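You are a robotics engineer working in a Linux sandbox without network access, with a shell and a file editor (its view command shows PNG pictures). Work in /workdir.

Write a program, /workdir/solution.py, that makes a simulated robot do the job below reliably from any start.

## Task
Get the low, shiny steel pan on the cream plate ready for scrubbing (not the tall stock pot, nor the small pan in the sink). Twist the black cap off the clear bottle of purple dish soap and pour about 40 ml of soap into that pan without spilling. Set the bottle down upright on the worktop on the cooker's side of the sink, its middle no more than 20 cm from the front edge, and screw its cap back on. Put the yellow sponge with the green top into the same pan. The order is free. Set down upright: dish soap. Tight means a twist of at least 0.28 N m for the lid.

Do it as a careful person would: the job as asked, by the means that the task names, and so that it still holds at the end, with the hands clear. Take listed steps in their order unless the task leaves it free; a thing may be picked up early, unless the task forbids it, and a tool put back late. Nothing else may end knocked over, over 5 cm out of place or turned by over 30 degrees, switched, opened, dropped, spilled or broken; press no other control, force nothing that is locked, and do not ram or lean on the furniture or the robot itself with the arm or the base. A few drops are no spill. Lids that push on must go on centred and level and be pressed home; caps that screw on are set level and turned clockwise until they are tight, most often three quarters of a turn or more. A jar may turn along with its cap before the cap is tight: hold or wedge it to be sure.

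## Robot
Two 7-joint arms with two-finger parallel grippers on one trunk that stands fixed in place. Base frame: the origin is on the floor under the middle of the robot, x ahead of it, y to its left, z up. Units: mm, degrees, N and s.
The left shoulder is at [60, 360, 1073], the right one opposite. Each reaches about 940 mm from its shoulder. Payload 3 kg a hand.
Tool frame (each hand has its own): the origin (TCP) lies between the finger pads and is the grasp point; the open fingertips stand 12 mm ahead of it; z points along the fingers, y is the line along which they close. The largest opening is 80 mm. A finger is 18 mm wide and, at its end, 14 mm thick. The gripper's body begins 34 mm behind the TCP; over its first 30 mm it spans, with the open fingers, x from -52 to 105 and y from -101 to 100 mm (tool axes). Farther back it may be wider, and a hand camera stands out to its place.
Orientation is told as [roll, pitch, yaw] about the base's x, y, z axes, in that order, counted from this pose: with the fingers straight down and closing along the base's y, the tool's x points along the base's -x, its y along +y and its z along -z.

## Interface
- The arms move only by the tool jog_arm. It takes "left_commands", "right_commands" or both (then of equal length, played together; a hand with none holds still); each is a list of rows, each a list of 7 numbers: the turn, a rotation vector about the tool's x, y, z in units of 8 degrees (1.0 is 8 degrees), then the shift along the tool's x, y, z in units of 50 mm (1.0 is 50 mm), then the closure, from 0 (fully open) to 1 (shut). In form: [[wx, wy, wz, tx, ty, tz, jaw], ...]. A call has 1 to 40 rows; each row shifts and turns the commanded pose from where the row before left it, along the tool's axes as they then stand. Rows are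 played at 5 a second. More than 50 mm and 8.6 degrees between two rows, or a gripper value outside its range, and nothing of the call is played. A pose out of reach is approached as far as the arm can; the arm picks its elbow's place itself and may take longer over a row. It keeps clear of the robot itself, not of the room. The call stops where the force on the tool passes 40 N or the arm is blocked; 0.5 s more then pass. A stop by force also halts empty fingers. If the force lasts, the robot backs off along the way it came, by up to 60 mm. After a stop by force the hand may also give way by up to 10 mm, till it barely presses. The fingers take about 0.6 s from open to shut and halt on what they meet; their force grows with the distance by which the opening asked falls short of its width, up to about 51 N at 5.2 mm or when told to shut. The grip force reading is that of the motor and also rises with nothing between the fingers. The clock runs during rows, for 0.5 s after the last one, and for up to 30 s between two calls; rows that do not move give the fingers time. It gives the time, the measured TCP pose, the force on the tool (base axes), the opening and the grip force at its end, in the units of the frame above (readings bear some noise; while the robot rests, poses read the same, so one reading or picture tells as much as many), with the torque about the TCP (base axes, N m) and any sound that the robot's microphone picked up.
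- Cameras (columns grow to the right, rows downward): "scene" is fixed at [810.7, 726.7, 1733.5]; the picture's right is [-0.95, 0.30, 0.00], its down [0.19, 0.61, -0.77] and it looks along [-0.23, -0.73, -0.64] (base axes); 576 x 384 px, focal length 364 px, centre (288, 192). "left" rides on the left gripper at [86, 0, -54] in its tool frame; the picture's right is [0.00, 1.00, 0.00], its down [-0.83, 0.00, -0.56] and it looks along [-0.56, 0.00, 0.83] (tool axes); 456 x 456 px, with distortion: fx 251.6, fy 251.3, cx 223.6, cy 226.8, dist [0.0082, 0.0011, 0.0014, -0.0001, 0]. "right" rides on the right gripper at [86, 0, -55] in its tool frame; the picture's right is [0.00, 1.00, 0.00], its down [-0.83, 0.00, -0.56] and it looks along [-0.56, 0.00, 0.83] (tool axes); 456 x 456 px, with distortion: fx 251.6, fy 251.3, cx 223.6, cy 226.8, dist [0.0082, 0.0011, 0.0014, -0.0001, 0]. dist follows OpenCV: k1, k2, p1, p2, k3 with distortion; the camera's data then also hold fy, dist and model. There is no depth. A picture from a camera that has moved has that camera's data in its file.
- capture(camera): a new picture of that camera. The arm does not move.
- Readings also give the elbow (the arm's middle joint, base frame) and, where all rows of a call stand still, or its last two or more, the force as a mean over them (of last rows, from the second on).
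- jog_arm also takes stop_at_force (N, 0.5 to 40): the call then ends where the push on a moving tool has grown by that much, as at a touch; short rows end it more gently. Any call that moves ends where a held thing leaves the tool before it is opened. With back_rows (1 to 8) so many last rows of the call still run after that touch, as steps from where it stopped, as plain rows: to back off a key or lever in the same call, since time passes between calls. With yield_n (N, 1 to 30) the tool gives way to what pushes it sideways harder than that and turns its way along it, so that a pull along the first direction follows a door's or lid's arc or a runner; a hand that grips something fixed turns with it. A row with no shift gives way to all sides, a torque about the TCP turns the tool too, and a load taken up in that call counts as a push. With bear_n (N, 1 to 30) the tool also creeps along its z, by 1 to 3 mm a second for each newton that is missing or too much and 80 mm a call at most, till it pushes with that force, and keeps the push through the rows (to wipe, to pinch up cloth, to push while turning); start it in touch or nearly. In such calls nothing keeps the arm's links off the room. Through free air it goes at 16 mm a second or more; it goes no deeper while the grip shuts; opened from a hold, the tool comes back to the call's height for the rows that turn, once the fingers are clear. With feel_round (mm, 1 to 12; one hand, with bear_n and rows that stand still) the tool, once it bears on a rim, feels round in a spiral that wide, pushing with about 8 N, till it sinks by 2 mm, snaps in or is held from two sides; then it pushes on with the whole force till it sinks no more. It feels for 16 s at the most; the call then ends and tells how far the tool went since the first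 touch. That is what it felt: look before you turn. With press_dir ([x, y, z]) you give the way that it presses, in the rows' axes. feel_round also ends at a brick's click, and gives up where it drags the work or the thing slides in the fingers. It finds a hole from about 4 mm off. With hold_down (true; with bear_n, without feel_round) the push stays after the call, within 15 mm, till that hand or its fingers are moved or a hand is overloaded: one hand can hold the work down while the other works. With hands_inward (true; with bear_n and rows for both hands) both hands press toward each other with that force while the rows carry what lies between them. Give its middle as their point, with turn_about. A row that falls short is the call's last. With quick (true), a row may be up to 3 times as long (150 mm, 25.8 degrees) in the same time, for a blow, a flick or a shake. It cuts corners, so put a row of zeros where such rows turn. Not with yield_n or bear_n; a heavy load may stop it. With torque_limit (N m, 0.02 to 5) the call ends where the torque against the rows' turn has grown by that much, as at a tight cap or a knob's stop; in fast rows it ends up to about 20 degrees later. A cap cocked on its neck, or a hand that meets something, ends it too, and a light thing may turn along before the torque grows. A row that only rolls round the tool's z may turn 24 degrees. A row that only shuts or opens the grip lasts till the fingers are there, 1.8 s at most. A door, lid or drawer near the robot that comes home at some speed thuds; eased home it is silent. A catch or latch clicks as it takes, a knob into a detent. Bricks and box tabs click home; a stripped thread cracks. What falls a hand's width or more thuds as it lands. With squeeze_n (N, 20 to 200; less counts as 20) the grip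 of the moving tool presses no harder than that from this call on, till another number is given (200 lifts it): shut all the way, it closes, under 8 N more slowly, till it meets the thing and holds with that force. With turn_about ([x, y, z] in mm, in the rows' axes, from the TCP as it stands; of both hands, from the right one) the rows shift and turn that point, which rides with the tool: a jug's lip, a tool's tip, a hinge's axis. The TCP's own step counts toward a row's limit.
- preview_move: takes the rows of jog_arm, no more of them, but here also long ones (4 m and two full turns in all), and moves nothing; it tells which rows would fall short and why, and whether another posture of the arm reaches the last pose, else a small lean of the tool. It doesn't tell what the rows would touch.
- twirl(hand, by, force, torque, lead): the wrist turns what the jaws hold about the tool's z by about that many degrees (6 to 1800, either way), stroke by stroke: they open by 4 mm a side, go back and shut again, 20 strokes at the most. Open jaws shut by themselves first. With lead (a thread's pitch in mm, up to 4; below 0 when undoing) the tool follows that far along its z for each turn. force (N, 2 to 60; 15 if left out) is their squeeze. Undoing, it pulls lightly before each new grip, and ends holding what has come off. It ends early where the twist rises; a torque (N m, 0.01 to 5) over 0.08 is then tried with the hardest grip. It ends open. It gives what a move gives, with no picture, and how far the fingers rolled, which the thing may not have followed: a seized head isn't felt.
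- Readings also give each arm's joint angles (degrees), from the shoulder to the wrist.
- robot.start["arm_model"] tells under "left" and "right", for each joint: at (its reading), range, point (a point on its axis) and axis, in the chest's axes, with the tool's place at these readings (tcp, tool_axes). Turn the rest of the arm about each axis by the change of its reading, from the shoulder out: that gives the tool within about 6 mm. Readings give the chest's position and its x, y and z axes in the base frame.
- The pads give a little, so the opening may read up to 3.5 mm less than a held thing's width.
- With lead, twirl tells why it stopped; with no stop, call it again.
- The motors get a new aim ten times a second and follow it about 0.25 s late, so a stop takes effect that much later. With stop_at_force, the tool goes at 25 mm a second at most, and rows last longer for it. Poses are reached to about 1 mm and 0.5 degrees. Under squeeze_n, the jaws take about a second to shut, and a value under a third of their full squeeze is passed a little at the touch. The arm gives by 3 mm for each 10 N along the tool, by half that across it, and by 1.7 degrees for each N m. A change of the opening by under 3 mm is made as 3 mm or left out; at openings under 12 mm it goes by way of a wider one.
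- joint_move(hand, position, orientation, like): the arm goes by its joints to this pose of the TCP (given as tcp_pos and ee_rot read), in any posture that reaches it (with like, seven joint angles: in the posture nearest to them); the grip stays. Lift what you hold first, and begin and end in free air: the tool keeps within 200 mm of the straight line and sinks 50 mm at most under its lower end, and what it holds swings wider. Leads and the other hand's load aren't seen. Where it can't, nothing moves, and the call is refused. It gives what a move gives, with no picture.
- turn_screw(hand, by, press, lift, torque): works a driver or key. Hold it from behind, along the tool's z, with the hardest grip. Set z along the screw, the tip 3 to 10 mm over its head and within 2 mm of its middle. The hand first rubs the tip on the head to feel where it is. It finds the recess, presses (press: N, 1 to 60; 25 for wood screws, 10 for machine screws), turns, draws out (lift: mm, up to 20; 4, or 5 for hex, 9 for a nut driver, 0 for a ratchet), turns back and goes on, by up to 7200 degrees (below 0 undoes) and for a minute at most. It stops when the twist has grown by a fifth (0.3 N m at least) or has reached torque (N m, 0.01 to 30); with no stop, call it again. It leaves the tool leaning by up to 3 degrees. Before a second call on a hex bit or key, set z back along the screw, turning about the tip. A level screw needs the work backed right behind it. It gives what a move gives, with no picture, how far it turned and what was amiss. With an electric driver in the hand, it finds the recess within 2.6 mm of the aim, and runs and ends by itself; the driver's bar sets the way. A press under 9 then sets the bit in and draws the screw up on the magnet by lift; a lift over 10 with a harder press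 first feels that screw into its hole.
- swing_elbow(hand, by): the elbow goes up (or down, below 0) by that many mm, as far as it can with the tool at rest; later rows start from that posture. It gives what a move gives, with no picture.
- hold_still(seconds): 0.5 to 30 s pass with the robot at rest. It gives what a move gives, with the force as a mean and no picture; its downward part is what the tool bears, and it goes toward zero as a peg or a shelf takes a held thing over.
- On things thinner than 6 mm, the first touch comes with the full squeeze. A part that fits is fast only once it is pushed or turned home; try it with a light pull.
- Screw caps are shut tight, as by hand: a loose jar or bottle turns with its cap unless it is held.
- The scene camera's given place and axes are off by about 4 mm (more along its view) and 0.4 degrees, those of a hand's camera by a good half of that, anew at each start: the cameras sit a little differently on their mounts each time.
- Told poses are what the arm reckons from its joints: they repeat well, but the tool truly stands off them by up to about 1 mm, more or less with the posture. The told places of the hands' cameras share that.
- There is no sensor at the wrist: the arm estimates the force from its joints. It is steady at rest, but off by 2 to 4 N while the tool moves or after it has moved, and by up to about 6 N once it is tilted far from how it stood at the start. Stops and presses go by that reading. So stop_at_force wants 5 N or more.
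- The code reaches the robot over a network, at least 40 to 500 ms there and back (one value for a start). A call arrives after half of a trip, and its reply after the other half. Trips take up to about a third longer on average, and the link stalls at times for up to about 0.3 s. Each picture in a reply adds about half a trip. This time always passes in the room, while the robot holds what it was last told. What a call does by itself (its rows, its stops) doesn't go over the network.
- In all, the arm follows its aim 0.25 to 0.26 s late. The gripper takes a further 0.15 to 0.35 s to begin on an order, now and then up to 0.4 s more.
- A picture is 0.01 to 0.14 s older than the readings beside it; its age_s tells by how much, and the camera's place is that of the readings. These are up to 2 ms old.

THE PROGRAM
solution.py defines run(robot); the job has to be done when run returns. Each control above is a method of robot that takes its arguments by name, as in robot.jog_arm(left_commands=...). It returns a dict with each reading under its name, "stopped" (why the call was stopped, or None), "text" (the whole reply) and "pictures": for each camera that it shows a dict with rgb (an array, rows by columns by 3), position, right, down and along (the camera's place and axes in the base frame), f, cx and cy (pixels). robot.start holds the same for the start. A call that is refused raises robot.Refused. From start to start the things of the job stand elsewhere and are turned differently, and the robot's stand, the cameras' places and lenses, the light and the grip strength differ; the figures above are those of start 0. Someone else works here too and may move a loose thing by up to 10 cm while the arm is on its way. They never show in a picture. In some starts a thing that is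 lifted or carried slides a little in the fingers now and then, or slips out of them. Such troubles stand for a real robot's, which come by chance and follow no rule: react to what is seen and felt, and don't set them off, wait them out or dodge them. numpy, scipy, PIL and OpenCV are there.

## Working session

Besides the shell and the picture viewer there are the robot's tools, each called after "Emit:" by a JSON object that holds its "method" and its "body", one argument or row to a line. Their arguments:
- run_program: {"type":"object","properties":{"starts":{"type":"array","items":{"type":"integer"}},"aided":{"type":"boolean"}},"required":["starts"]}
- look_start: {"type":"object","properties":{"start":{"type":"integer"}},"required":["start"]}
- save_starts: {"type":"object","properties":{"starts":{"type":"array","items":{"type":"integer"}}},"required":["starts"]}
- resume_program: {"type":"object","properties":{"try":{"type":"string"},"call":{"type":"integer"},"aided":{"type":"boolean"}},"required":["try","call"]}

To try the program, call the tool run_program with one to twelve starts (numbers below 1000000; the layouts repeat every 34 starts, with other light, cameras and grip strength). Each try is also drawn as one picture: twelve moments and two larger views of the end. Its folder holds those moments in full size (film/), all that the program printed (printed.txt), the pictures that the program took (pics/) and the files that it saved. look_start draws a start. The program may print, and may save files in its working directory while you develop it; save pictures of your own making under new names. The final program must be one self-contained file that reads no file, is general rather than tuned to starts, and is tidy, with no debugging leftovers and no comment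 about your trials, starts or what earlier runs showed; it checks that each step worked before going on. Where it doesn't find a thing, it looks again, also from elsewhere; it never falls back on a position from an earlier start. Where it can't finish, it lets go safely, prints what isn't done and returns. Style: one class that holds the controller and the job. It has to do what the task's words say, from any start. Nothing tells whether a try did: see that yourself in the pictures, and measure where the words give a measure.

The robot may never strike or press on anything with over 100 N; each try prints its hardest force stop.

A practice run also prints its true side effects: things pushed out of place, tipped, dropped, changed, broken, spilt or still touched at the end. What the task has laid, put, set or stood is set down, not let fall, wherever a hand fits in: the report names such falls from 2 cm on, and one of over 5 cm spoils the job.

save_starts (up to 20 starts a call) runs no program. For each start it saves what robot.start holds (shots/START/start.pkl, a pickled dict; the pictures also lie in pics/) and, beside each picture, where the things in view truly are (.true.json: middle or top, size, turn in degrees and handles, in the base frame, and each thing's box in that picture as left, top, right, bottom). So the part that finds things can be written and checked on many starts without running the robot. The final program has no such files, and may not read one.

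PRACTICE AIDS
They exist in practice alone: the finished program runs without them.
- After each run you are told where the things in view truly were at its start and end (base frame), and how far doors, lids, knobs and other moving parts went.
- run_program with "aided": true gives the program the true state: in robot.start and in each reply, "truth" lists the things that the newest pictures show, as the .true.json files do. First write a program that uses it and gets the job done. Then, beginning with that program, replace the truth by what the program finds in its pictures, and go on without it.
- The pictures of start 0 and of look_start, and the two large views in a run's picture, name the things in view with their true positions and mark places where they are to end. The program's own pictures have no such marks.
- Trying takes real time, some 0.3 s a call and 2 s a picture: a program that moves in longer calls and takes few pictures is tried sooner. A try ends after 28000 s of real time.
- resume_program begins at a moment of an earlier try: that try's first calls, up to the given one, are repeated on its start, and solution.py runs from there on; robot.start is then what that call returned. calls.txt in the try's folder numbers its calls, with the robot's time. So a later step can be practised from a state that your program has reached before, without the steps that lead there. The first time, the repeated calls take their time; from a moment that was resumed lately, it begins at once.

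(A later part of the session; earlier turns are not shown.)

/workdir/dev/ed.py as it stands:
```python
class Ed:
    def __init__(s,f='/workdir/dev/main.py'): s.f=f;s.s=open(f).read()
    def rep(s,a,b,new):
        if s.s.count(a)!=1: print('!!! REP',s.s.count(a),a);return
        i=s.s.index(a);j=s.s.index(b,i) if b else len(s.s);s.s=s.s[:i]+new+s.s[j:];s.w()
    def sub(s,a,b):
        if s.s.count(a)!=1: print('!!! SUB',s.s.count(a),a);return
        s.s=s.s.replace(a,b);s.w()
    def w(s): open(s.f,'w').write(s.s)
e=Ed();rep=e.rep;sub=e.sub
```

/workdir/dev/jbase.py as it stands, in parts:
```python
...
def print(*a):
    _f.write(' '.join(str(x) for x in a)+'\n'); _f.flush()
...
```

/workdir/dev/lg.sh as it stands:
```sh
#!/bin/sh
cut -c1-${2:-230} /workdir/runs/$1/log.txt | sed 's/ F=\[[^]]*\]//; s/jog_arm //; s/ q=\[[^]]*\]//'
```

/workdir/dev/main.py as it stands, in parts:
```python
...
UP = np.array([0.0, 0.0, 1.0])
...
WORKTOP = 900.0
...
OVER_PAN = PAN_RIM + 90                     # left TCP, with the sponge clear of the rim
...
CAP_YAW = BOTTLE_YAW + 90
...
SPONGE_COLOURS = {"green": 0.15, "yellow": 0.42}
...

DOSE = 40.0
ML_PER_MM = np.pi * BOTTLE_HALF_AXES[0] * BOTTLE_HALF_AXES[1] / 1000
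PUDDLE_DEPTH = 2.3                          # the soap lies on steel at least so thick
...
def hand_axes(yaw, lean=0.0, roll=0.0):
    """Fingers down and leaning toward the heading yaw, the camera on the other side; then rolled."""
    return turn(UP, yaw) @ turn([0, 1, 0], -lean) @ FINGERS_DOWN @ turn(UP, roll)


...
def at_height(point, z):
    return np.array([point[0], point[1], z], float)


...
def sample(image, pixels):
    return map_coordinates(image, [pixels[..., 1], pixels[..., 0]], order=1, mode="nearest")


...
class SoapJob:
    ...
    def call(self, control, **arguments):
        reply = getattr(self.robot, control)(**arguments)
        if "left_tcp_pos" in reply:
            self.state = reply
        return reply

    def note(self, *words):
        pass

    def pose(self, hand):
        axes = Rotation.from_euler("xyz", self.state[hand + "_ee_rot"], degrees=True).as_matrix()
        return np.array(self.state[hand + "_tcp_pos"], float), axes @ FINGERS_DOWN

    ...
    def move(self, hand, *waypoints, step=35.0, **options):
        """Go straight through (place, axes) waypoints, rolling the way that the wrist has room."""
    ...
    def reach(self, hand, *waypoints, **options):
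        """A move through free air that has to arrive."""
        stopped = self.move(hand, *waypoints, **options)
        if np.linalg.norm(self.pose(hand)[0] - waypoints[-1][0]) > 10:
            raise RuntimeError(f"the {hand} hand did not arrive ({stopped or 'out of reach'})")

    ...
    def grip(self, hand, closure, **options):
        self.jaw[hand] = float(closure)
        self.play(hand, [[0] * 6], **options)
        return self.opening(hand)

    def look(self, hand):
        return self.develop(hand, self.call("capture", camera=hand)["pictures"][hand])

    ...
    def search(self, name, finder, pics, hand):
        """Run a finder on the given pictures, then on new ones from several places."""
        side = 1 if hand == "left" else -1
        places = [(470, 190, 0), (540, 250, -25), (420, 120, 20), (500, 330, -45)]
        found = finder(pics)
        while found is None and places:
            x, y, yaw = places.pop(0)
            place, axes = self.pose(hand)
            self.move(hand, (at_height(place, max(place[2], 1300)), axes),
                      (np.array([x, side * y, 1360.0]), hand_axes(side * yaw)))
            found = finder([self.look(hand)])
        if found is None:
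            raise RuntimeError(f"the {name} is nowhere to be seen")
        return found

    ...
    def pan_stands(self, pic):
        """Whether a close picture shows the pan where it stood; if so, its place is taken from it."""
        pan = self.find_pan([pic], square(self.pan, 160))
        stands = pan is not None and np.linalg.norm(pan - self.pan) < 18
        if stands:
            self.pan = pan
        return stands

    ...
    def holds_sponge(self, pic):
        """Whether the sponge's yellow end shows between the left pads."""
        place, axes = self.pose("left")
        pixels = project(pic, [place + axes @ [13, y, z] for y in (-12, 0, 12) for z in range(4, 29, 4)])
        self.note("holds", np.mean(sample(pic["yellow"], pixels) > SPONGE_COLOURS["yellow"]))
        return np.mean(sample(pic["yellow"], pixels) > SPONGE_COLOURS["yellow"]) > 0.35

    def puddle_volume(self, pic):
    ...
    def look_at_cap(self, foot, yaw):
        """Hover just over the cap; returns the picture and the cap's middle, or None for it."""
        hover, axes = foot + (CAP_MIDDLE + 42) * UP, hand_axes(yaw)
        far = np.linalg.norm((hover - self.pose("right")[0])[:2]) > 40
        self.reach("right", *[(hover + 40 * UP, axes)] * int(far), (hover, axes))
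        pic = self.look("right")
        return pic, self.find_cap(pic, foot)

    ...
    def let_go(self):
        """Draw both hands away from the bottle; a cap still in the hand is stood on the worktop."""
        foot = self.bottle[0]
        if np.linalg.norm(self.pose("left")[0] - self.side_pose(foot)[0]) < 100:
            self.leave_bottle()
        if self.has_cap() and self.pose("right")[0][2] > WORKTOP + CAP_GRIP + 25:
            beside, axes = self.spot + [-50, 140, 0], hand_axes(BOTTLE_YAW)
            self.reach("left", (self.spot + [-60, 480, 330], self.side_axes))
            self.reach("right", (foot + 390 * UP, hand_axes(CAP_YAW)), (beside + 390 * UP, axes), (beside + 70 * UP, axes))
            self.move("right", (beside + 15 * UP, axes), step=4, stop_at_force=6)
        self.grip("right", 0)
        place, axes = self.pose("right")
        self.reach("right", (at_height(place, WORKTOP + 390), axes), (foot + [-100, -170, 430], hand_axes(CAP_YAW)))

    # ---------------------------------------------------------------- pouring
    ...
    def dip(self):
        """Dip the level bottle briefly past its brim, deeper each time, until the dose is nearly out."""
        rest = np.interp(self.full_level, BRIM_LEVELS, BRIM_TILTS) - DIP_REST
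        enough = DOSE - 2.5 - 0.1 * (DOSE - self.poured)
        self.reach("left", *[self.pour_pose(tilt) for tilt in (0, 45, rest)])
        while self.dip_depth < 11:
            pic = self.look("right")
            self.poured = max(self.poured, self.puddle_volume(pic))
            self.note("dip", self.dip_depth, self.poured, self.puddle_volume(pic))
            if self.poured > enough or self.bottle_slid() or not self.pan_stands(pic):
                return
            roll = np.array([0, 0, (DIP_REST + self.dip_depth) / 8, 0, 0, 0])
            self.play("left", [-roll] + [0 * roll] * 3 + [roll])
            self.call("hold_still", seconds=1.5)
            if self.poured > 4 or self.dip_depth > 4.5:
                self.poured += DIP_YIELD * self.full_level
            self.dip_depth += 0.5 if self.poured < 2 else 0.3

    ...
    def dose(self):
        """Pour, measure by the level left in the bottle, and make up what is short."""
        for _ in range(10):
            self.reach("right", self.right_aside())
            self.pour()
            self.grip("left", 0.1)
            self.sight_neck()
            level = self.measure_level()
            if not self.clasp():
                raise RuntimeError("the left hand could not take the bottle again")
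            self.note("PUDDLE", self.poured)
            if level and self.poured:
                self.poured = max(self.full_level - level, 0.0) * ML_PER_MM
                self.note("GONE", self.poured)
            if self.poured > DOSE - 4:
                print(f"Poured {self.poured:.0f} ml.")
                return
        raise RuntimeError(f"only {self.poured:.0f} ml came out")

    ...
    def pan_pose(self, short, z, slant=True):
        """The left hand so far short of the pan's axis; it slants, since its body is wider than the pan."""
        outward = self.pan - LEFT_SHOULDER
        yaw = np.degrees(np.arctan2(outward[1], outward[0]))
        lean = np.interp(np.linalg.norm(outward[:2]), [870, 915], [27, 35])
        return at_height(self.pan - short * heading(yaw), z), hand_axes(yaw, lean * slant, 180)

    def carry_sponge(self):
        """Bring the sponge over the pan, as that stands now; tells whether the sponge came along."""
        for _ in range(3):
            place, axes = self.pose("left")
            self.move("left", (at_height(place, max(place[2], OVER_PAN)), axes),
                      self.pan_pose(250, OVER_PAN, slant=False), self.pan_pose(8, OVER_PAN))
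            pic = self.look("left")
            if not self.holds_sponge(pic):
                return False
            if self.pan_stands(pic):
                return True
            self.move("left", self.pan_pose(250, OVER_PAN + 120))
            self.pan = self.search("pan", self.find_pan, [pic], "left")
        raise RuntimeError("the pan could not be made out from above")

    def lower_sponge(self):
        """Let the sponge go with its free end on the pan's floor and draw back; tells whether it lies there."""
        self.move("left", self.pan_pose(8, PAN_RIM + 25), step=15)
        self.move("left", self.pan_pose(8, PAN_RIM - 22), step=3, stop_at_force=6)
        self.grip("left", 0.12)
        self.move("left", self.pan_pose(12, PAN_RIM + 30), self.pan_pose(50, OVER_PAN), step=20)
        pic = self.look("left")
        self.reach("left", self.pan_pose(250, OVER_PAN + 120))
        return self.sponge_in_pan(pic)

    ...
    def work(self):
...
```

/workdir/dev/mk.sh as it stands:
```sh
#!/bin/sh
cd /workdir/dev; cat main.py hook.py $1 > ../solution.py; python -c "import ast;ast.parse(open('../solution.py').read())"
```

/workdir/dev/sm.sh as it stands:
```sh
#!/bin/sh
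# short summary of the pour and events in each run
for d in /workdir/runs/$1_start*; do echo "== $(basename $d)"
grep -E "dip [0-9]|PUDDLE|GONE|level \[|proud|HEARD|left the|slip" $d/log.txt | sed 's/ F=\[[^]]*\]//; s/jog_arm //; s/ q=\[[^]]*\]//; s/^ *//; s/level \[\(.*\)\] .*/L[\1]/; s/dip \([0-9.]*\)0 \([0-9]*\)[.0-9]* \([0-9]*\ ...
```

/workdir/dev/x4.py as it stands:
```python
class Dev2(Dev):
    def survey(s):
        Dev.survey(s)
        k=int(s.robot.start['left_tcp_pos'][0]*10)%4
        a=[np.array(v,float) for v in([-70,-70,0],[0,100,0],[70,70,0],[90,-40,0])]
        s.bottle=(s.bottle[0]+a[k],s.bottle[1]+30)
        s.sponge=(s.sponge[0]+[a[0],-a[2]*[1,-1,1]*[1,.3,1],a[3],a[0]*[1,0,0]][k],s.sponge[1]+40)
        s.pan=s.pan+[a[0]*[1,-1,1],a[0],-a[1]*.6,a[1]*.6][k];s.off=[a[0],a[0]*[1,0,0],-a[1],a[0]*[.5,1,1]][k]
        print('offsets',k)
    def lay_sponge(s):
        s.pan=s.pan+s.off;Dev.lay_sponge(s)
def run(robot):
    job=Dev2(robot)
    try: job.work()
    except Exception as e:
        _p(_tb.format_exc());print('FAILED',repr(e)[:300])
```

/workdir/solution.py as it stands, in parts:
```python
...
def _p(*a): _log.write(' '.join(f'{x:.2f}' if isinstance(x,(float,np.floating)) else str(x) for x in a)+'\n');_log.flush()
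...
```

```bash
cd /workdir/dev; python - <<'E'
from ed import *
sub('''            self.move(hand, (at_height(place, max(place[2], 1300)), axes),
                      (np.array([x, side * y, 1360.0]), hand_axes(side * yaw)))
''','''            self.move(hand, (at_height(place, max(place[2], 1300)), axes))
            self.move(hand, (np.array([x, side * y, 1360.0]), hand_axes(side * yaw)))
''')
sub('''        far = np.linalg.norm((hover - self.pose("right")[0])[:2]) > 40
        self.reach("right", *[(hover + 40 * UP, axes)] * int(far), (hover, axes))
''','''        if np.linalg.norm((hover - self.pose("right")[0])[:2]) > 40:
            self.move("right", (hover + 40 * UP, axes))
        self.reach("right", (hover, axes))
''')
sub('''        self.reach("right", (at_height(place, WORKTOP + 390), axes), (foot + [-100, -170, 430], hand_axes(CAP_YAW)))
''','''        self.move("right", (at_height(place, WORKTOP + 390), axes))
        self.reach("right", (self.spot + [-100, -170, 430], hand_axes(CAP_YAW)))
''')
sub('''        enough = DOSE - 2.5 - 0.1 * (DOSE - self.poured)
''','')
sub("if self.poured > enough or","if self.poured > ENOUGH or")
sub("DOSE = 40.0\n","ENOUGH = 36.5                               # of the 40 ml asked; the last dip goes a little over\n")
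sub('''            if level and self.poured:
                self.poured = max(self.full_level - level, 0.0) * ML_PER_MM
                self.note("GONE", self.poured)
            if self.poured > DOSE - 4:
''','''            if level:
                self.note("GONE", (self.full_level - level) * ML_PER_MM)
                self.poured += 0.6 * ((self.full_level - level) * ML_PER_MM - self.poured)
            if self.poured > ENOUGH:
''')
sub('''        self.note("holds", np.mean(sample(pic["yellow"], pixels) > SPONGE_COLOURS["yellow"]))
        return np.mean(sample(pic["yellow"], pixels) > SPONGE_COLOURS["yellow"]) > 0.35
''','''        self.note("holds", sample(pic["yellow"], pixels)[:7])
        return np.mean(sample(pic["yellow"], pixels) > 0.31) > 0.35
''')
rep("    def carry_sponge(self):","    def lower_sponge",'''    def carry_sponge(self):
        """Bring the sponge over the pan, as that stands now; False if the sponge was lost on the way."""
        for _ in range(4):
            place, axes = self.pose("left")
            stopped = self.move("left", (at_height(place, max(place[2], OVER_PAN)), axes),
                                self.pan_pose(250, OVER_PAN, slant=False), self.pan_pose(8, OVER_PAN))
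            pic = self.look("left")
            if stopped and not self.holds_sponge(pic):
                return False
            if not stopped and self.pan_stands(pic):
                return True
            self.pan = self.search("pan", self.find_pan, [pic], "left")
        raise RuntimeError("the hand did not get over the pan")

''')
E
cat > final.py <<'E'
import re
s=open('/workdir/dev/main.py').read()
s=s.replace('''    def note(self, *words):
        pass

''','')
s=re.sub(r'(?m)^ *self\.note\(.*\)\n','',s)
assert 'note' not in s
compile(s,'x','exec');open('/workdir/solution.py','w').write(s)
E
cat >> x4.py <<'E'
class Dev3(Dev2):
    dropped=False
    def carry_sponge(s):
        if not s.dropped:
            s.dropped=True
            p=s.spot+[15,330,150]
            s.move('left',(at_height(s.pose('left')[0],1080),s.pose('left')[1]),(p,hand_axes(-90,45,180)))
            s.grip('left',0);s.jaw['left']=.47
            s.call('hold_still',seconds=1)
        return Dev2.carry_sponge(s)
Dev2_=Dev2
def run(robot):
    job=Dev3(robot)
    try: job.work()
    except Exception as e:
        _p(_tb.format_exc());print('FAILED',repr(e)[:300])
E
sh mk.sh x4.py; grep -n "DOSE" main.py; grep -c ENOUGH ../solution.py
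```

```text
3
```

Emit:
{"method": "run_program", "body": {
  "starts": [38,39,40],
  "aided": true
}}

```text
start 38: the program ran to its end; ended at 369 s after 158 calls; force stops 0; side effects: none; picture: runs/023_start38/film.png
truly, at the start (base frame, mm): dish soap bottle middle [614.0, -132.0, 1051.0], turned -1.0 degrees; steel pan middle [845.0, 87.0, 956.0], turned -90.0 degrees; sink bench top [610.0, 130.0, 900.0], turned -90.0 degrees; sponge middle [547.0, 396.0, 916.0]; lid middle [614.0, -132.0, 1189.0], turned -1.0 degrees
truly, at the end (base frame, mm): dish soap bottle middle [586.0, -134.0, 1051.0], turned -73.0 degrees; steel pan middle [845.0, 87.0, 956.0], turned -90.0 degrees; sink bench top [610.0, 130.0, 900.0], turned -90.0 degrees; sponge middle [833.0, 92.0, 931.0]; lid middle [586.0, -134.0, 1190.0], turned -155.0 degrees; spoon middle [675.0, 40.0, 904.0], turned -70.0 degrees; stock pot middle [860.0, 378.0, 1047.0], turned -46.0 degrees; dinner plate middle [843.0, 84.0, 912.0], turned -90.0 degrees; dinner plate middle [845.0, 352.0, 919.0], turned -90.0 degrees; dinner plate middle [845.0, 352.0, 912.0], turned -90.0 degrees
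truly, parts that move: sink window lock turns from 0 (shut) to 90 (open) degrees: 0 at the start, 0 to 0 on the way, 0 at the end; cold tap turns from 0 (shut) to 90 (open) degrees: 0 at the start, 0 to 0 on the way, 0 at the end; tap spout turns from -70 (shut) to 70 (open) degrees: 22 at the start, 22 to 22 on the way, 22 at the end
offsets 3
Poured 38 ml.

start 39: the program ran to its end; ended at 442 s after 200 calls; force stops 0; side effects: sponge was let fall 2 cm into its place; picture: runs/023_start39/film.png
truly, at the start (base frame, mm): dish soap bottle middle [630.0, -180.0, 1051.0], turned -90.0 degrees; steel pan middle [845.0, 37.0, 956.0], turned -90.0 degrees; sink bench top [610.0, 80.0, 900.0], turned -90.0 degrees; sponge middle [546.0, 152.0, 916.0]; lid middle [630.0, -180.0, 1189.0], turned -90.0 degrees
truly, at the end (base frame, mm): dish soap bottle middle [583.0, -185.0, 1051.0], turned -75.0 degrees; steel pan middle [845.0, 37.0, 956.0], turned -90.0 degrees; sink bench top [610.0, 80.0, 900.0], turned -90.0 degrees; sponge middle [837.0, 41.0, 931.0]; lid middle [583.0, -185.0, 1190.0], turned -155.0 degrees; spoon middle [675.0, -10.0, 904.0], turned -70.0 degrees; stock pot middle [860.0, 328.0, 1047.0], turned -46.0 degrees; dinner plate middle [843.0, 34.0, 912.0], turned -90.0 degrees; dinner plate middle [845.0, 302.0, 919.0], turned -90.0 degrees; dinner plate middle [845.0, 302.0, 912.0], turned -90.0 degrees
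truly, parts that move: sink window lock turns from 0 (shut) to 90 (open) degrees: 0 at the start, 0 to 0 on the way, 0 at the end; cold tap turns from 0 (shut) to 90 (open) degrees: 0 at the start, 0 to 0 on the way, 0 at the end; tap spout turns from -70 (shut) to 70 (open) degrees: 22 at the start, 22 to 22 on the way, 22 at the end; pot cupboard door turns from 0 (shut) to 100 (open) degrees: 0 at the start, 0 to 0 on the way, 0 at the end
offsets 2
Poured 42 ml.

start 40: the program ran to its end; ended at 425 s after 163 calls; force stops 0; side effects: none; picture: runs/023_start40/film.png
truly, at the start (base frame, mm): dish soap bottle middle [630.0, -180.0, 1051.0], turned -90.0 degrees; steel pan middle [845.0, 37.0, 956.0], turned -90.0 degrees; sink bench top [610.0, 80.0, 900.0], turned -90.0 degrees; sponge middle [549.0, 187.0, 916.0]; lid middle [630.0, -180.0, 1189.0], turned -90.0 degrees
truly, at the end (base frame, mm): dish soap bottle middle [581.0, -181.0, 1051.0], turned -76.0 degrees; steel pan middle [845.0, 37.0, 956.0], turned -90.0 degrees; sink bench top [610.0, 80.0, 900.0], turned -90.0 degrees; sponge middle [827.0, 43.0, 930.0]; lid middle [581.0, -181.0, 1189.0], turned -163.0 degrees; spoon middle [675.0, -10.0, 904.0], turned -70.0 degrees; stock pot middle [860.0, 328.0, 1047.0], turned -46.0 degrees; dinner plate middle [843.0, 34.0, 912.0], turned -90.0 degrees; dinner plate middle [845.0, 302.0, 919.0], turned -90.0 degrees; dinner plate middle [845.0, 302.0, 912.0], turned -90.0 degrees
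truly, parts that move: cold tap turns from 0 (shut) to 90 (open) degrees: 0 at the start, 0 to 0 on the way, 0 at the end; tap spout turns from -70 (shut) to 70 (open) degrees: 22 at the start, 22 to 22 on the way, 22 at the end; sink window lock turns from 0 (shut) to 90 (open) degrees: 0 at the start, 0 to 0 on the way, 0 at the end; pot cupboard door turns from 0 (shut) to 100 (open) degrees: 0 at the start, 0 to 0 on the way, 0 at the end
offsets 1
Poured 39 ml.
```

```bash
cd /workdir/dev; for s in 38 39 40; do echo == $s; ./lg.sh 023_start$s 170 | sed -n '/lay_sponge/,$p' | grep -E "truth sponge|^ +(sponge|holds|in pan|pan)|!!" | sed 's/\([0-9]\.[0-9][0-9]\)[0-9]*/\1/g; s/None//g' | tr -s ' ' | cut -c1-90 | tr '\n' ';'; echo; done; ./sm.sh 023 | sed 's/[0-9]\.[0-9]:[0-9]*([0-9]*) //g' | cut -c1-420; ./lg.sh 023_start39 150 | sed -n '1,/measure_level/p' | grep -v truth | cut -c1-120 | head -30
```

```text
== 38
 sponge [(23.28, (545.70, 397.33), 41.42)]; sponge [(23.48, (547.32, 395.72), 41.00)]; truth sponge [546.0, 394.0, 983.0] ; holds [0.41 0.46 0.45 0.49 0.48 0.45 0.47]; truth sponge [596.0, 169.0, 916.0] ; pan 797.00 78.00 0.07; pan 506.00 210.00 0.12; pan 844.00 86.00 0.49; pan 844.00 86.00 0.58; in pan 0.00; sponge []; sponge [(9.92, (594.09, 168.84), 87.13)]; sponge [(21.89, (595.80, 169.57), 87.51)]; truth sponge [596.0, 168.0, 983.0] ; holds [0.41 0.53 0.54 0.54 0.54 0.54 0.54]; truth sponge [820.0, 96.0, 1060.0] ; pan 846.00 86.00 0.37;[154] lower_sponge l t=362.2 p=[838.4, 89.1, 979.2] r=[-0.1, 27.1, 160.6] o=42.4 !! stoppe; truth sponge [820.0, 97.0, 951.0] ; truth sponge [833.0, 92.0, 931.0] ; in pan 0.20;
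== 39
 sponge [(17.79, (546.25, 150.91), 169.11)]; sponge [(25.77, (548.32, 152.06), 169.38), (40.12, (951.98, -189.92), 38.36; truth sponge [547.0, 152.0, 983.0] ; holds [0.47 0.49 0.49 0.48 0.5 0.49 0.5 ]; truth sponge [602.0, 115.0, 916.0] ; pan 808.00 34.00 0.08; pan 410.00 212.00 0.15; pan 848.00 34.00 0.47; pan 844.00 38.00 0.54; in pan 0.00; sponge []; sponge [(14.49, (604.18, 114.37), 94.08)]; sponge [(26.44, (603.18, 113.44), 94.08)]; truth sponge [603.0, 115.0, 983.0] ; holds [0.51 0.52 0.53 0.55 0.54 0.53 0.55]; truth sponge [822.0, 48.0, 1061.0] ; pan 846.00 38.00 0.38; truth sponge [837.0, 41.0, 931.0] ; in pan 0.21;
== 40
 sponge [(12.33, (543.24, 187.84), 131.82), (116.31, (877.42, -140.34), 147.26; sponge [(11.49, (547.25, 187.33), 131.63)]; truth sponge [549.0, 186.0, 983.0] ; holds [0.33 0.5 0.51 0.52 0.52 0.51 0.52]; truth sponge [596.0, 125.0, 916.0] ; pan 748.00 92.00 0.04; pan 452.00 232.00 0.13; pan 842.00 38.00 0.44; pan 844.00 36.00 0.60; in pan 0.00; sponge []; sponge [(6.98, (594.09, 126.05), 92.86)]; sponge [(9.74, (594.71, 127.04), 93.17)]; truth sponge [595.0, 124.0, 983.0] ; holds [0.22 0.53 0.57 0.56 0.57 0.56 0.56]; truth sponge [819.0, 48.0, 1058.0] ; pan 842.00 34.00 0.46; truth sponge [827.0, 43.0, 930.0] ; in pan 0.20;
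== 023_start38
L[ 0.22 -3.57 52.17] L[ 0.5 -3.47 43.46] PUDDLE 37.09 GONE 39.42 proud [-0.07 -0.51 4.1 ] 
== 023_start39
L[ 0.35 -2.87 46.44] L[ 0.72 -3.23 46.59] PUDDLE 0.00 GONE -0.67 L[ 0.86 -3.15 46.07] PUDDLE 2.25 GONE 1.69 L[ 0.94 -3.25 36.79] PUDDLE 39.47 GONE 43.67 proud [ 0.79 -0.14 2.8 ] 
== 023_start40
L[-1.94 -1.47 43.03] L[-1.26 -1.7 34.65] PUDDLE 40.65 GONE 37.98 proud [-0.12 -0.28 3.44] 
       pan 844.00 36.00 0.40
       edges 488.00 0.11 -270.00 0.09
       sponge [(11.692906188964844, (541.3846435546875, 149.92308044433594), 168.69007110595703), (12.277352905273437, (
       soap [ 630.82 -180.34   85.89   50.54] 0.41
[1] survey l t=2.9 p=[430.1, 280.0, 1330.3] r=[-0.1, 0.0, -0.1] o=80.1  
[2] look_at_cap r t=5.8 p=[693.9, -112.3, 1273.6] r=[0.2, 0.1, -33.3] o=80.1  
[3] look_at_cap r t=7.0 p=[700.1, -110.5, 1230.2] r=[-0.4, -0.1, -34.3] o=80.1  
[4] look_at_cap capture right #1
       cap [ 676.62 -126.67 1191.28] 0.24
[5] sight_bottle r t=9.0 p=[699.8, -110.8, 1265.0] r=[-0.1, -0.3, -34.3] o=80.1  
[6] sight_bottle capture right #2
       soap [ 625.87 -177.14   90.38   52.11] 0.65
[7] look_at_cap r t=13.0 p=[625.8, -178.0, 1271.1] r=[0.0, 0.1, 60.6] o=80.1  
[8] look_at_cap r t=14.1 p=[626.0, -176.5, 1231.5] r=[0.0, 0.1, 60.4] o=80.1  
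[9] look_at_cap capture right #3
       cap [ 630.65 -181.12 1187.87] 0.62
       yaw [86.56 48.56 -3.1  -4.44] 0.60
[10] look_at_cap r t=17.3 p=[630.2, -180.5, 1230.6] r=[0.0, -0.2, -3.8] o=80.1  
[11] look_at_cap capture right #4
       cap [ 629.8  -181.3  1188.88] 0.60
       mount [ 630.07 -180.53    0.22   -0.79    0.63] [-0.    0.    0.51  0.   -0.   -0.51]
[12] place_bottle r t=18.8 p=[630.4, -180.8, 1230.5] r=[0.4, 0.1, -3.0] o=80.1  
[13] place_bottle r t=21.1 p=[629.7, -180.8, 1189.7] r=[0.0, -0.1, -3.5] o=80.1  
[14] place_bottle r t=23.1 p=[629.8, -180.5, 1189.3] r=[-0.1, -0.1, -3.5] o=33.0  
[15] place_bottle r t=24.7 p=[583.4, -185.0, 1203.6] r=[-0.2, 0.4, 14.9] o=33.0  
[16] place_bottle r t=26.2 p=[583.3, -185.3, 1189.5] r=[-0.1, -0.1, 14.8] o=33.0  
[17] place_bottle r t=27.6 p=[583.3, -185.3, 1189.7] r=[-0.1, -0.1, 14.8] o=80.1  
[18] place_bottle r t=28.7 p=[582.8, -185.2, 1230.9] r=[-0.1, -0.2, 14.8] o=80.1  
[19] look_at_cap r t=31.1 p=[583.0, -185.1, 1230.6] r=[0.1, -0.1, 75.1] o=80.1  
[20] look_at_cap capture right #5
```

```bash
cd /workdir; wc dev/main.py; cat dev/final.py; cat dev/mk.sh; sed -n 1,330p dev/main.py
```

```text
  856  5186 44306 dev/main.py
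import re
s=open('/workdir/dev/main.py').read()
s=s.replace('''    def note(self, *words):
        pass

''','')
s=re.sub(r'(?m)^ *self\.note\(.*\)\n','',s)
assert 'note' not in s
compile(s,'x','exec');open('/workdir/solution.py','w').write(s)
#!/bin/sh
cd /workdir/dev; cat main.py hook.py $1 > ../solution.py; python -c "import ast;ast.parse(open('../solution.py').read())"
"""Get the steel pan ready for scrubbing: dose dish soap, recap the bottle, lay the sponge in.

The right hand carries the bottle by its cap to a spot beside the sink and works the cap.
The left hand holds the bottle from the side, pours, and at the end fetches the sponge.
Things are found by fitting their outlines to the hand cameras' pictures.
Units are mm, degrees, N, s and ml, in the base frame.
"""
import warnings
from itertools import product

import cv2
import numpy as np
from scipy.ndimage import gaussian_filter1d, map_coordinates
from scipy.optimize import minimize
from scipy.spatial.transform import Rotation

UP = np.array([0.0, 0.0, 1.0])
FINGERS_DOWN = np.diag([-1.0, 1.0, -1.0])
ROLL_SENSE = {"left": -1, "right": 1}       # how a roll about the tool's z turns the last joint
LEFT_SHOULDER = np.array([60.0, 360.0, 0.0])

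WORKTOP = 900.0
SEARCH_AREA = (330, 1100, -560, 640)        # x from, x to, y from, y to
PAN_FLOOR, PAN_RIM = WORKTOP + 18, WORKTOP + 101
PAN_RADIUS = 100.0
OVER_PAN = PAN_RIM + 90                     # left TCP, with the sponge clear of the rim
PAN_EDGES = {PAN_RIM: ((100.5, 1.0), (109.5, -0.8)),    # height: (radius, rise of the light outward)
             PAN_FLOOR: ((101.5, -1.0), (88.5, 0.4))}

BOTTLE_HALF_AXES = (48.7, 29.6)             # of the oval cavity
BOTTLE_WIDTH = 59.0                         # as the jaws read it
COLLAR, CAP_MIDDLE, MOUTH = 270.0, 289.0, 303.0     # heights above the bottle's foot
CAP_RADIUS = 17.0
CAP_GRIP = CAP_MIDDLE + 2                   # right TCP above the foot, holding the shut cap
BOTTLE_YAW = -75.0                          # of its long axis, which the left hand comes along
CAP_YAW = BOTTLE_YAW + 90
GRIP_HEIGHT, GRIP_SETBACK = 148.0, 16.0     # left TCP above the foot and short of the axis
THREAD_LEAD, CAP_TORQUE = 4.0, 0.42
SPONGE_COLOURS = {"green": 0.15, "yellow": 0.42}
SPONGE_PINCH = 42.0                         # the jaws' opening on the 60 mm wide foam

ENOUGH = 36.5                               # of the 40 ml asked; the last dip goes a little over
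ML_PER_MM = np.pi * BOTTLE_HALF_AXES[0] * BOTTLE_HALF_AXES[1] / 1000
PUDDLE_DEPTH = 2.3                          # the soap lies on steel at least so thick
DIP_REST = 10.0                             # between dips the bottle rests so far short of running out
DIP_YIELD = 0.105                           # ml a dip for each mm that the bottle was filled, once it runs
BRIM_LEVELS, BRIM_TILTS = (24, 41, 51.5, 75), (98, 96, 94, 90)  # tilt at which a fill runs out


def heading(yaw):
    return np.array([np.cos(np.radians(yaw)), np.sin(np.radians(yaw)), 0.0])


def turn(axis, angle):
    return Rotation.from_rotvec(np.multiply(axis, angle), degrees=True).as_matrix()


def hand_axes(yaw, lean=0.0, roll=0.0):
    """Fingers down and leaning toward the heading yaw, the camera on the other side; then rolled."""
    return turn(UP, yaw) @ turn([0, 1, 0], -lean) @ FINGERS_DOWN @ turn(UP, roll)


def wrap(angle, period=360):
    return (angle + period / 2) % period - period / 2


def at_height(point, z):
    return np.array([point[0], point[1], z], float)


def oval(centre, a, b=None, yaw=0.0):
    t = np.linspace(0, 2 * np.pi, 40, endpoint=False)[:, None]
    return centre + a * np.cos(t) * heading(yaw) + (b or a) * np.sin(t) * heading(yaw + 90)


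def project(pic, points):
    rays = np.asarray(points, float) - pic["position"]
    depth = np.maximum(rays @ pic["along"], 1e-3)
    x, y = rays @ pic["right"] / depth, rays @ pic["down"] / depth
    k1, k2, p1, p2, k3 = pic.get("dist", (0, 0, 0, 0, 0))
    r2 = np.minimum(x * x + y * y, 4)
    gain = 1 + r2 * (k1 + r2 * (k2 + r2 * k3))
    u = x * gain + 2 * p1 * x * y + p2 * (r2 + 2 * x * x)
    v = y * gain + 2 * p2 * x * y + p1 * (r2 + 2 * y * y)
    return np.stack([pic["f"] * u + pic["cx"], pic.get("fy", pic["f"]) * v + pic["cy"]], -1)


def sample(image, pixels):
    return map_coordinates(image, [pixels[..., 1], pixels[..., 0]], order=1, mode="nearest")


def plan_view(pic, channel, z, area, step=2.0):
    """A channel redrawn on the level plane at height z, where it is in view, and the grid."""
    x, y = np.meshgrid(np.arange(*area[:2], step), np.arange(*area[2:], step), indexing="ij")
    pixels = project(pic, np.dstack([x, y, np.full_like(x, z)]))
    seen = ((pixels > 1) & (pixels < np.array(pic[channel].shape[::-1]) - 2)).all(-1)
    return sample(pic[channel], pixels), seen, x, y


def square(centre, half):
    return centre[0] - half, centre[0] + half, centre[1] - half, centre[1] + half


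def outline(pic, points, count=90):
    """Evenly spaced pixels, with outward normals, round the picture of a convex body."""
    hull = cv2.convexHull(project(pic, points).astype(np.float32))[:, 0].astype(float)
    edges = np.roll(hull, -1, 0) - hull
    lengths = np.hypot(*edges.T) + 1e-9
    ends = np.cumsum(lengths)
    marks = (np.arange(count) + 0.5) / count * ends[-1]
    i = np.searchsorted(ends, marks)
    along = edges[i] / lengths[i, None]
    return hull[i] + along * (marks - ends[i] + lengths[i])[:, None], along[:, ::-1] * [1, -1]


def contrast(image, pixels, normals, scale, reach=1.0):
    """How much higher the image is just inside an outline than outside, from -1 to 1."""
    rise = sample(image, pixels - reach * normals) - sample(image, pixels + reach * normals)
    return np.tanh(rise / scale)


def climb(score, seeds, steps, keep=3):
    """The highest score reached from the best few seeds: (parameters, score)."""
    fits = [minimize(lambda x: -score(x), seed, method="Nelder-Mead",
                     options={"initial_simplex": np.vstack([seed, seed + np.diag(steps)]),
                              "xatol": 0.03, "fatol": 1e-3})
            for seed in sorted(np.array(seeds, float), key=score)[-keep:]]
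    best = min(fits, key=lambda fit: fit.fun)
    return best.x, -best.fun


def grid(half, step):
    marks = np.arange(-half, half + step / 2, step)
    return [np.array([x, y]) for x in marks for y in marks]


class SoapJob:
    """The controller of both arms, the finders and the steps of the job."""

    def __init__(self, robot):
        self.robot = robot
        self.state = robot.start
        self.jaw = {"left": 0.0, "right": 0.0}
        self.mount_error = {"left": np.zeros(3), "right": np.zeros(3)}
        self.calibrated = False
        self.pan = self.spot = self.sponge = self.bottle = self.full_level = None
        self.collar_bias = self.shut_cap_height = 0.0
        self.cap_as_taken = None
        self.poured, self.dip_depth = 0.0, 1.0
        self.side_axes = np.column_stack([-UP, np.cross(heading(BOTTLE_YAW), -UP), heading(BOTTLE_YAW)])
        self.grip_opening = BOTTLE_WIDTH

    # ---------------------------------------------------------------- controller

    def call(self, control, **arguments):
        reply = getattr(self.robot, control)(**arguments)
        if "left_tcp_pos" in reply:
            self.state = reply
        return reply

    def note(self, *words):
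        pass

    def pose(self, hand):
        axes = Rotation.from_euler("xyz", self.state[hand + "_ee_rot"], degrees=True).as_matrix()
        return np.array(self.state[hand + "_tcp_pos"], float), axes @ FINGERS_DOWN

    def opening(self, hand):
        return self.state[hand + "_opening"]

    def play(self, hand, rows, **options):
        """Play rows of six numbers with the present grip; returns why it stopped, or None."""
        rows = [[*map(float, row), self.jaw[hand]] for row in rows]
        for first in range(0, len(rows), 40):
            reply = self.call("jog_arm", **{hand + "_commands": rows[first:first + 40]}, **options)
            if reply["stopped"]:
                return reply["stopped"]
        return None

    def move(self, hand, *waypoints, step=35.0, **options):
        """Go straight through (place, axes) waypoints, rolling the way that the wrist has room."""
        place, axes = self.pose(hand)
        wrist, sense = self.state[hand + "_joint angles"][6], ROLL_SENSE[hand]
        rows = []
        for goal, goal_axes in waypoints:
            normal = np.cross(axes[:, 2], goal_axes[:, 2])
            swing = np.degrees(np.arctan2(np.linalg.norm(normal), axes[:, 2] @ goal_axes[:, 2]))
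            normal /= np.linalg.norm(normal) + 1e-12
            rest = (turn(normal, swing) @ axes).T @ goal_axes
            roll = np.degrees(np.arctan2(rest[1, 0], rest[0, 0]))
            roll = sense * (wrap(wrist + sense * roll + 45) - 45 - wrist)
            wrist += sense * roll
            count = int(max(np.linalg.norm(goal - place) / step, np.hypot(swing, roll) / 7.5)) + 1
            start_axes = axes
            for share in np.arange(1, count + 1) / count:
                next_axes = turn(normal, swing * share) @ start_axes @ turn(UP, roll * share)
                twist = Rotation.from_matrix(axes.T @ next_axes).as_rotvec(degrees=True)
                rows.append([*twist / 8, *axes.T @ (goal - place) / count / 50])
                axes = next_axes
            place = goal
        return self.play(hand, rows, **options)

    def reach(self, hand, *waypoints, **options):
        """A move through free air that has to arrive."""
        stopped = self.move(hand, *waypoints, **options)
        if np.linalg.norm(self.pose(hand)[0] - waypoints[-1][0]) > 10:
            raise RuntimeError(f"the {hand} hand did not arrive ({stopped or 'out of reach'})")

    def shift(self, hand, offset, **options):
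        place, axes = self.pose(hand)
        return self.move(hand, (place + offset, axes), **options)

    def change_posture(self, hand, place, axes, like):
        with warnings.catch_warnings():
            warnings.simplefilter("ignore")     # Euler angles of a level hand are not unique
            angles = Rotation.from_matrix(axes @ FINGERS_DOWN).as_euler("xyz", degrees=True)
        self.call("joint_move", hand=hand, position=place.tolist(), orientation=angles.tolist(),
                  like=[float(angle) for angle in like])

    def grip(self, hand, closure, **options):
        self.jaw[hand] = float(closure)
        self.play(hand, [[0] * 6], **options)
        return self.opening(hand)

    def look(self, hand):
        return self.develop(hand, self.call("capture", camera=hand)["pictures"][hand])

    def develop(self, hand, raw):
        """A picture with its colour channels, and its camera's place put right."""
        pic = dict(raw, **{key: np.array(raw[key], float) for key in ("position", "right", "down", "along")})
        pic["position"] -= self.pose(hand)[1] @ self.mount_error[hand]
        red, green, blue = cv2.split(cv2.GaussianBlur(np.float32(raw["rgb"]), (0, 0), 0.7))
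        grey = (red + green + blue) / 3
        pic["light"] = np.log(grey + 12)
        pic["purple"] = (0.3 * red + 0.7 * blue - green) / (grey + 60)
        pic["green"] = (green - np.maximum(red, blue)) / (grey + 20)
        pic["yellow"] = (np.minimum(red, green) - blue) / (grey + 20)
        return pic

    def search(self, name, finder, pics, hand):
        """Run a finder on the given pictures, then on new ones from several places."""
        side = 1 if hand == "left" else -1
        places = [(470, 190, 0), (540, 250, -25), (420, 120, 20), (500, 330, -45)]
        found = finder(pics)
        while found is None and places:
            x, y, yaw = places.pop(0)
            place, axes = self.pose(hand)
            self.move(hand, (at_height(place, max(place[2], 1300)), axes))
            self.move(hand, (np.array([x, side * y, 1360.0]), hand_axes(side * yaw)))
            found = finder([self.look(hand)])
        if found is None:
            raise RuntimeError(f"the {name} is nowhere to be seen")
        return found

    # ---------------------------------------------------------------- finders

    def find_pan(self, pics, area=SEARCH_AREA):
        """The pan's axis, from the circles of its rim and of its floor at their heights."""
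        dx, dy = np.meshgrid(*[np.arange(-120.0, 121, 2)] * 2, indexing="ij")
        radius = np.hypot(dx, dy) + 1e-6
        votes = dict.fromkeys(PAN_EDGES, 0)
        for pic, (z, rings) in product(pics, PAN_EDGES.items()):
            mask = sum(rise * np.exp(-(radius - ring) ** 2 / 8) for ring, rise in rings)
            mask /= np.exp(-(radius - PAN_RADIUS) ** 2 / 8).sum() * len(pics)
            light, seen, x, y = plan_view(pic, "light", z, area)
            slopes = np.gradient(light)
            weight = seen / (np.hypot(*slopes) + 0.06)
            for slope, outward in zip(slopes, (dx / radius, dy / radius)):
                votes[z] += cv2.filter2D(slope * weight, -1, mask * outward, borderType=cv2.BORDER_CONSTANT)
        score = (votes[PAN_RIM] + np.abs(votes[PAN_FLOOR])) / 2     # the floor mirrors light or dark
        best = np.unravel_index(score.argmax(), score.shape)
        self.note("pan", x[best], y[best], score[best])
        return np.array([x[best], y[best], PAN_FLOOR]) if score[best] > 0.255 else None

    def pan_stands(self, pic):
        """Whether a close picture shows the pan where it stood; if so, its place is taken from it."""
        pan = self.find_pan([pic], square(self.pan, 160))
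        stands = pan is not None and np.linalg.norm(pan - self.pan) < 18
        if stands:
            self.pan = pan
        return stands

    def find_spot(self, pics):
        """Where the bottle is to stand, from the worktop's front edge and the sink's near side."""
        def edge(area, axis):
            total = weight = 0
            for pic in pics:
                light, seen, _, _ = plan_view(pic, "light", WORKTOP, area)
                total = total + (np.clip(np.gradient(light, axis=axis), -0.15, 0.15) * seen).sum(1 - axis)
                weight = weight + seen.sum(1 - axis)
            profile = gaussian_filter1d(total / (weight + 30), 2)
            return area[2 * axis] + 2 * profile.argmax(), profile.max()

        x, y, _ = self.pan
        front, front_strength = edge((x - 520, x - 150, y - 500, y + 300), 0)
        sink, sink_strength = edge((front + 120, front + 400, y - 600, y - 170), 1)
        self.note("edges", front, front_strength, sink, sink_strength)
        if min(front_strength, sink_strength) < 0.045:
            return None
        return np.array([front + 95, sink + 85, WORKTOP])

    @staticmethod
    def soap_outlines(pic, foot, yaw, level):
        """The outlines of all the soap in the upright bottle and of its surface."""
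        floor = foot + 4 * UP
        surface = oval(floor + level * UP, *BOTTLE_HALF_AXES, yaw)
        bottom = oval(floor, *np.multiply(BOTTLE_HALF_AXES, 0.965), yaw)
        return outline(pic, np.vstack([surface, bottom])), outline(pic, surface)

    def soap_score(self, pic, foot, yaw, level):
        whole, surface = self.soap_outlines(pic, foot, yaw, np.clip(level, 35, 70))
        return (contrast(pic["purple"], *whole, 0.1).mean() + np.abs(contrast(pic["purple"], *surface, 0.1)).mean()) / 2

    def find_soap(self, pics):
        """The bottle's foot and yaw, roughly, from the purple soap in it."""
        def score(fit):
            return np.mean([self.soap_score(pic, at_height(fit, WORKTOP), *fit[2:]) for pic in pics])

        blobs, seeds = 0, []
        for pic in pics:
            purple, seen, x, y = plan_view(pic, "purple", WORKTOP + 30, SEARCH_AREA, 4.0)
            blobs = blobs + seen * (cv2.GaussianBlur(purple, (0, 0), 4) - cv2.GaussianBlur(purple, (0, 0), 14))
        for _ in range(3):
            peak = np.unravel_index(blobs.argmax(), blobs.shape)
            seeds += [[x[peak] + dx, y[peak] + dy, yaw, 50] for dx, dy in grid(24, 8) for yaw in range(0, 180, 30)]
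            blobs[np.hypot(x - x[peak], y - y[peak]) < 70] = -1
        fit, quality = climb(score, seeds, [3, 3, 8, 4], keep=8)
        self.note("soap", fit, quality)
        return (at_height(fit, WORKTOP), fit[2]) if quality > 0.33 else None
```

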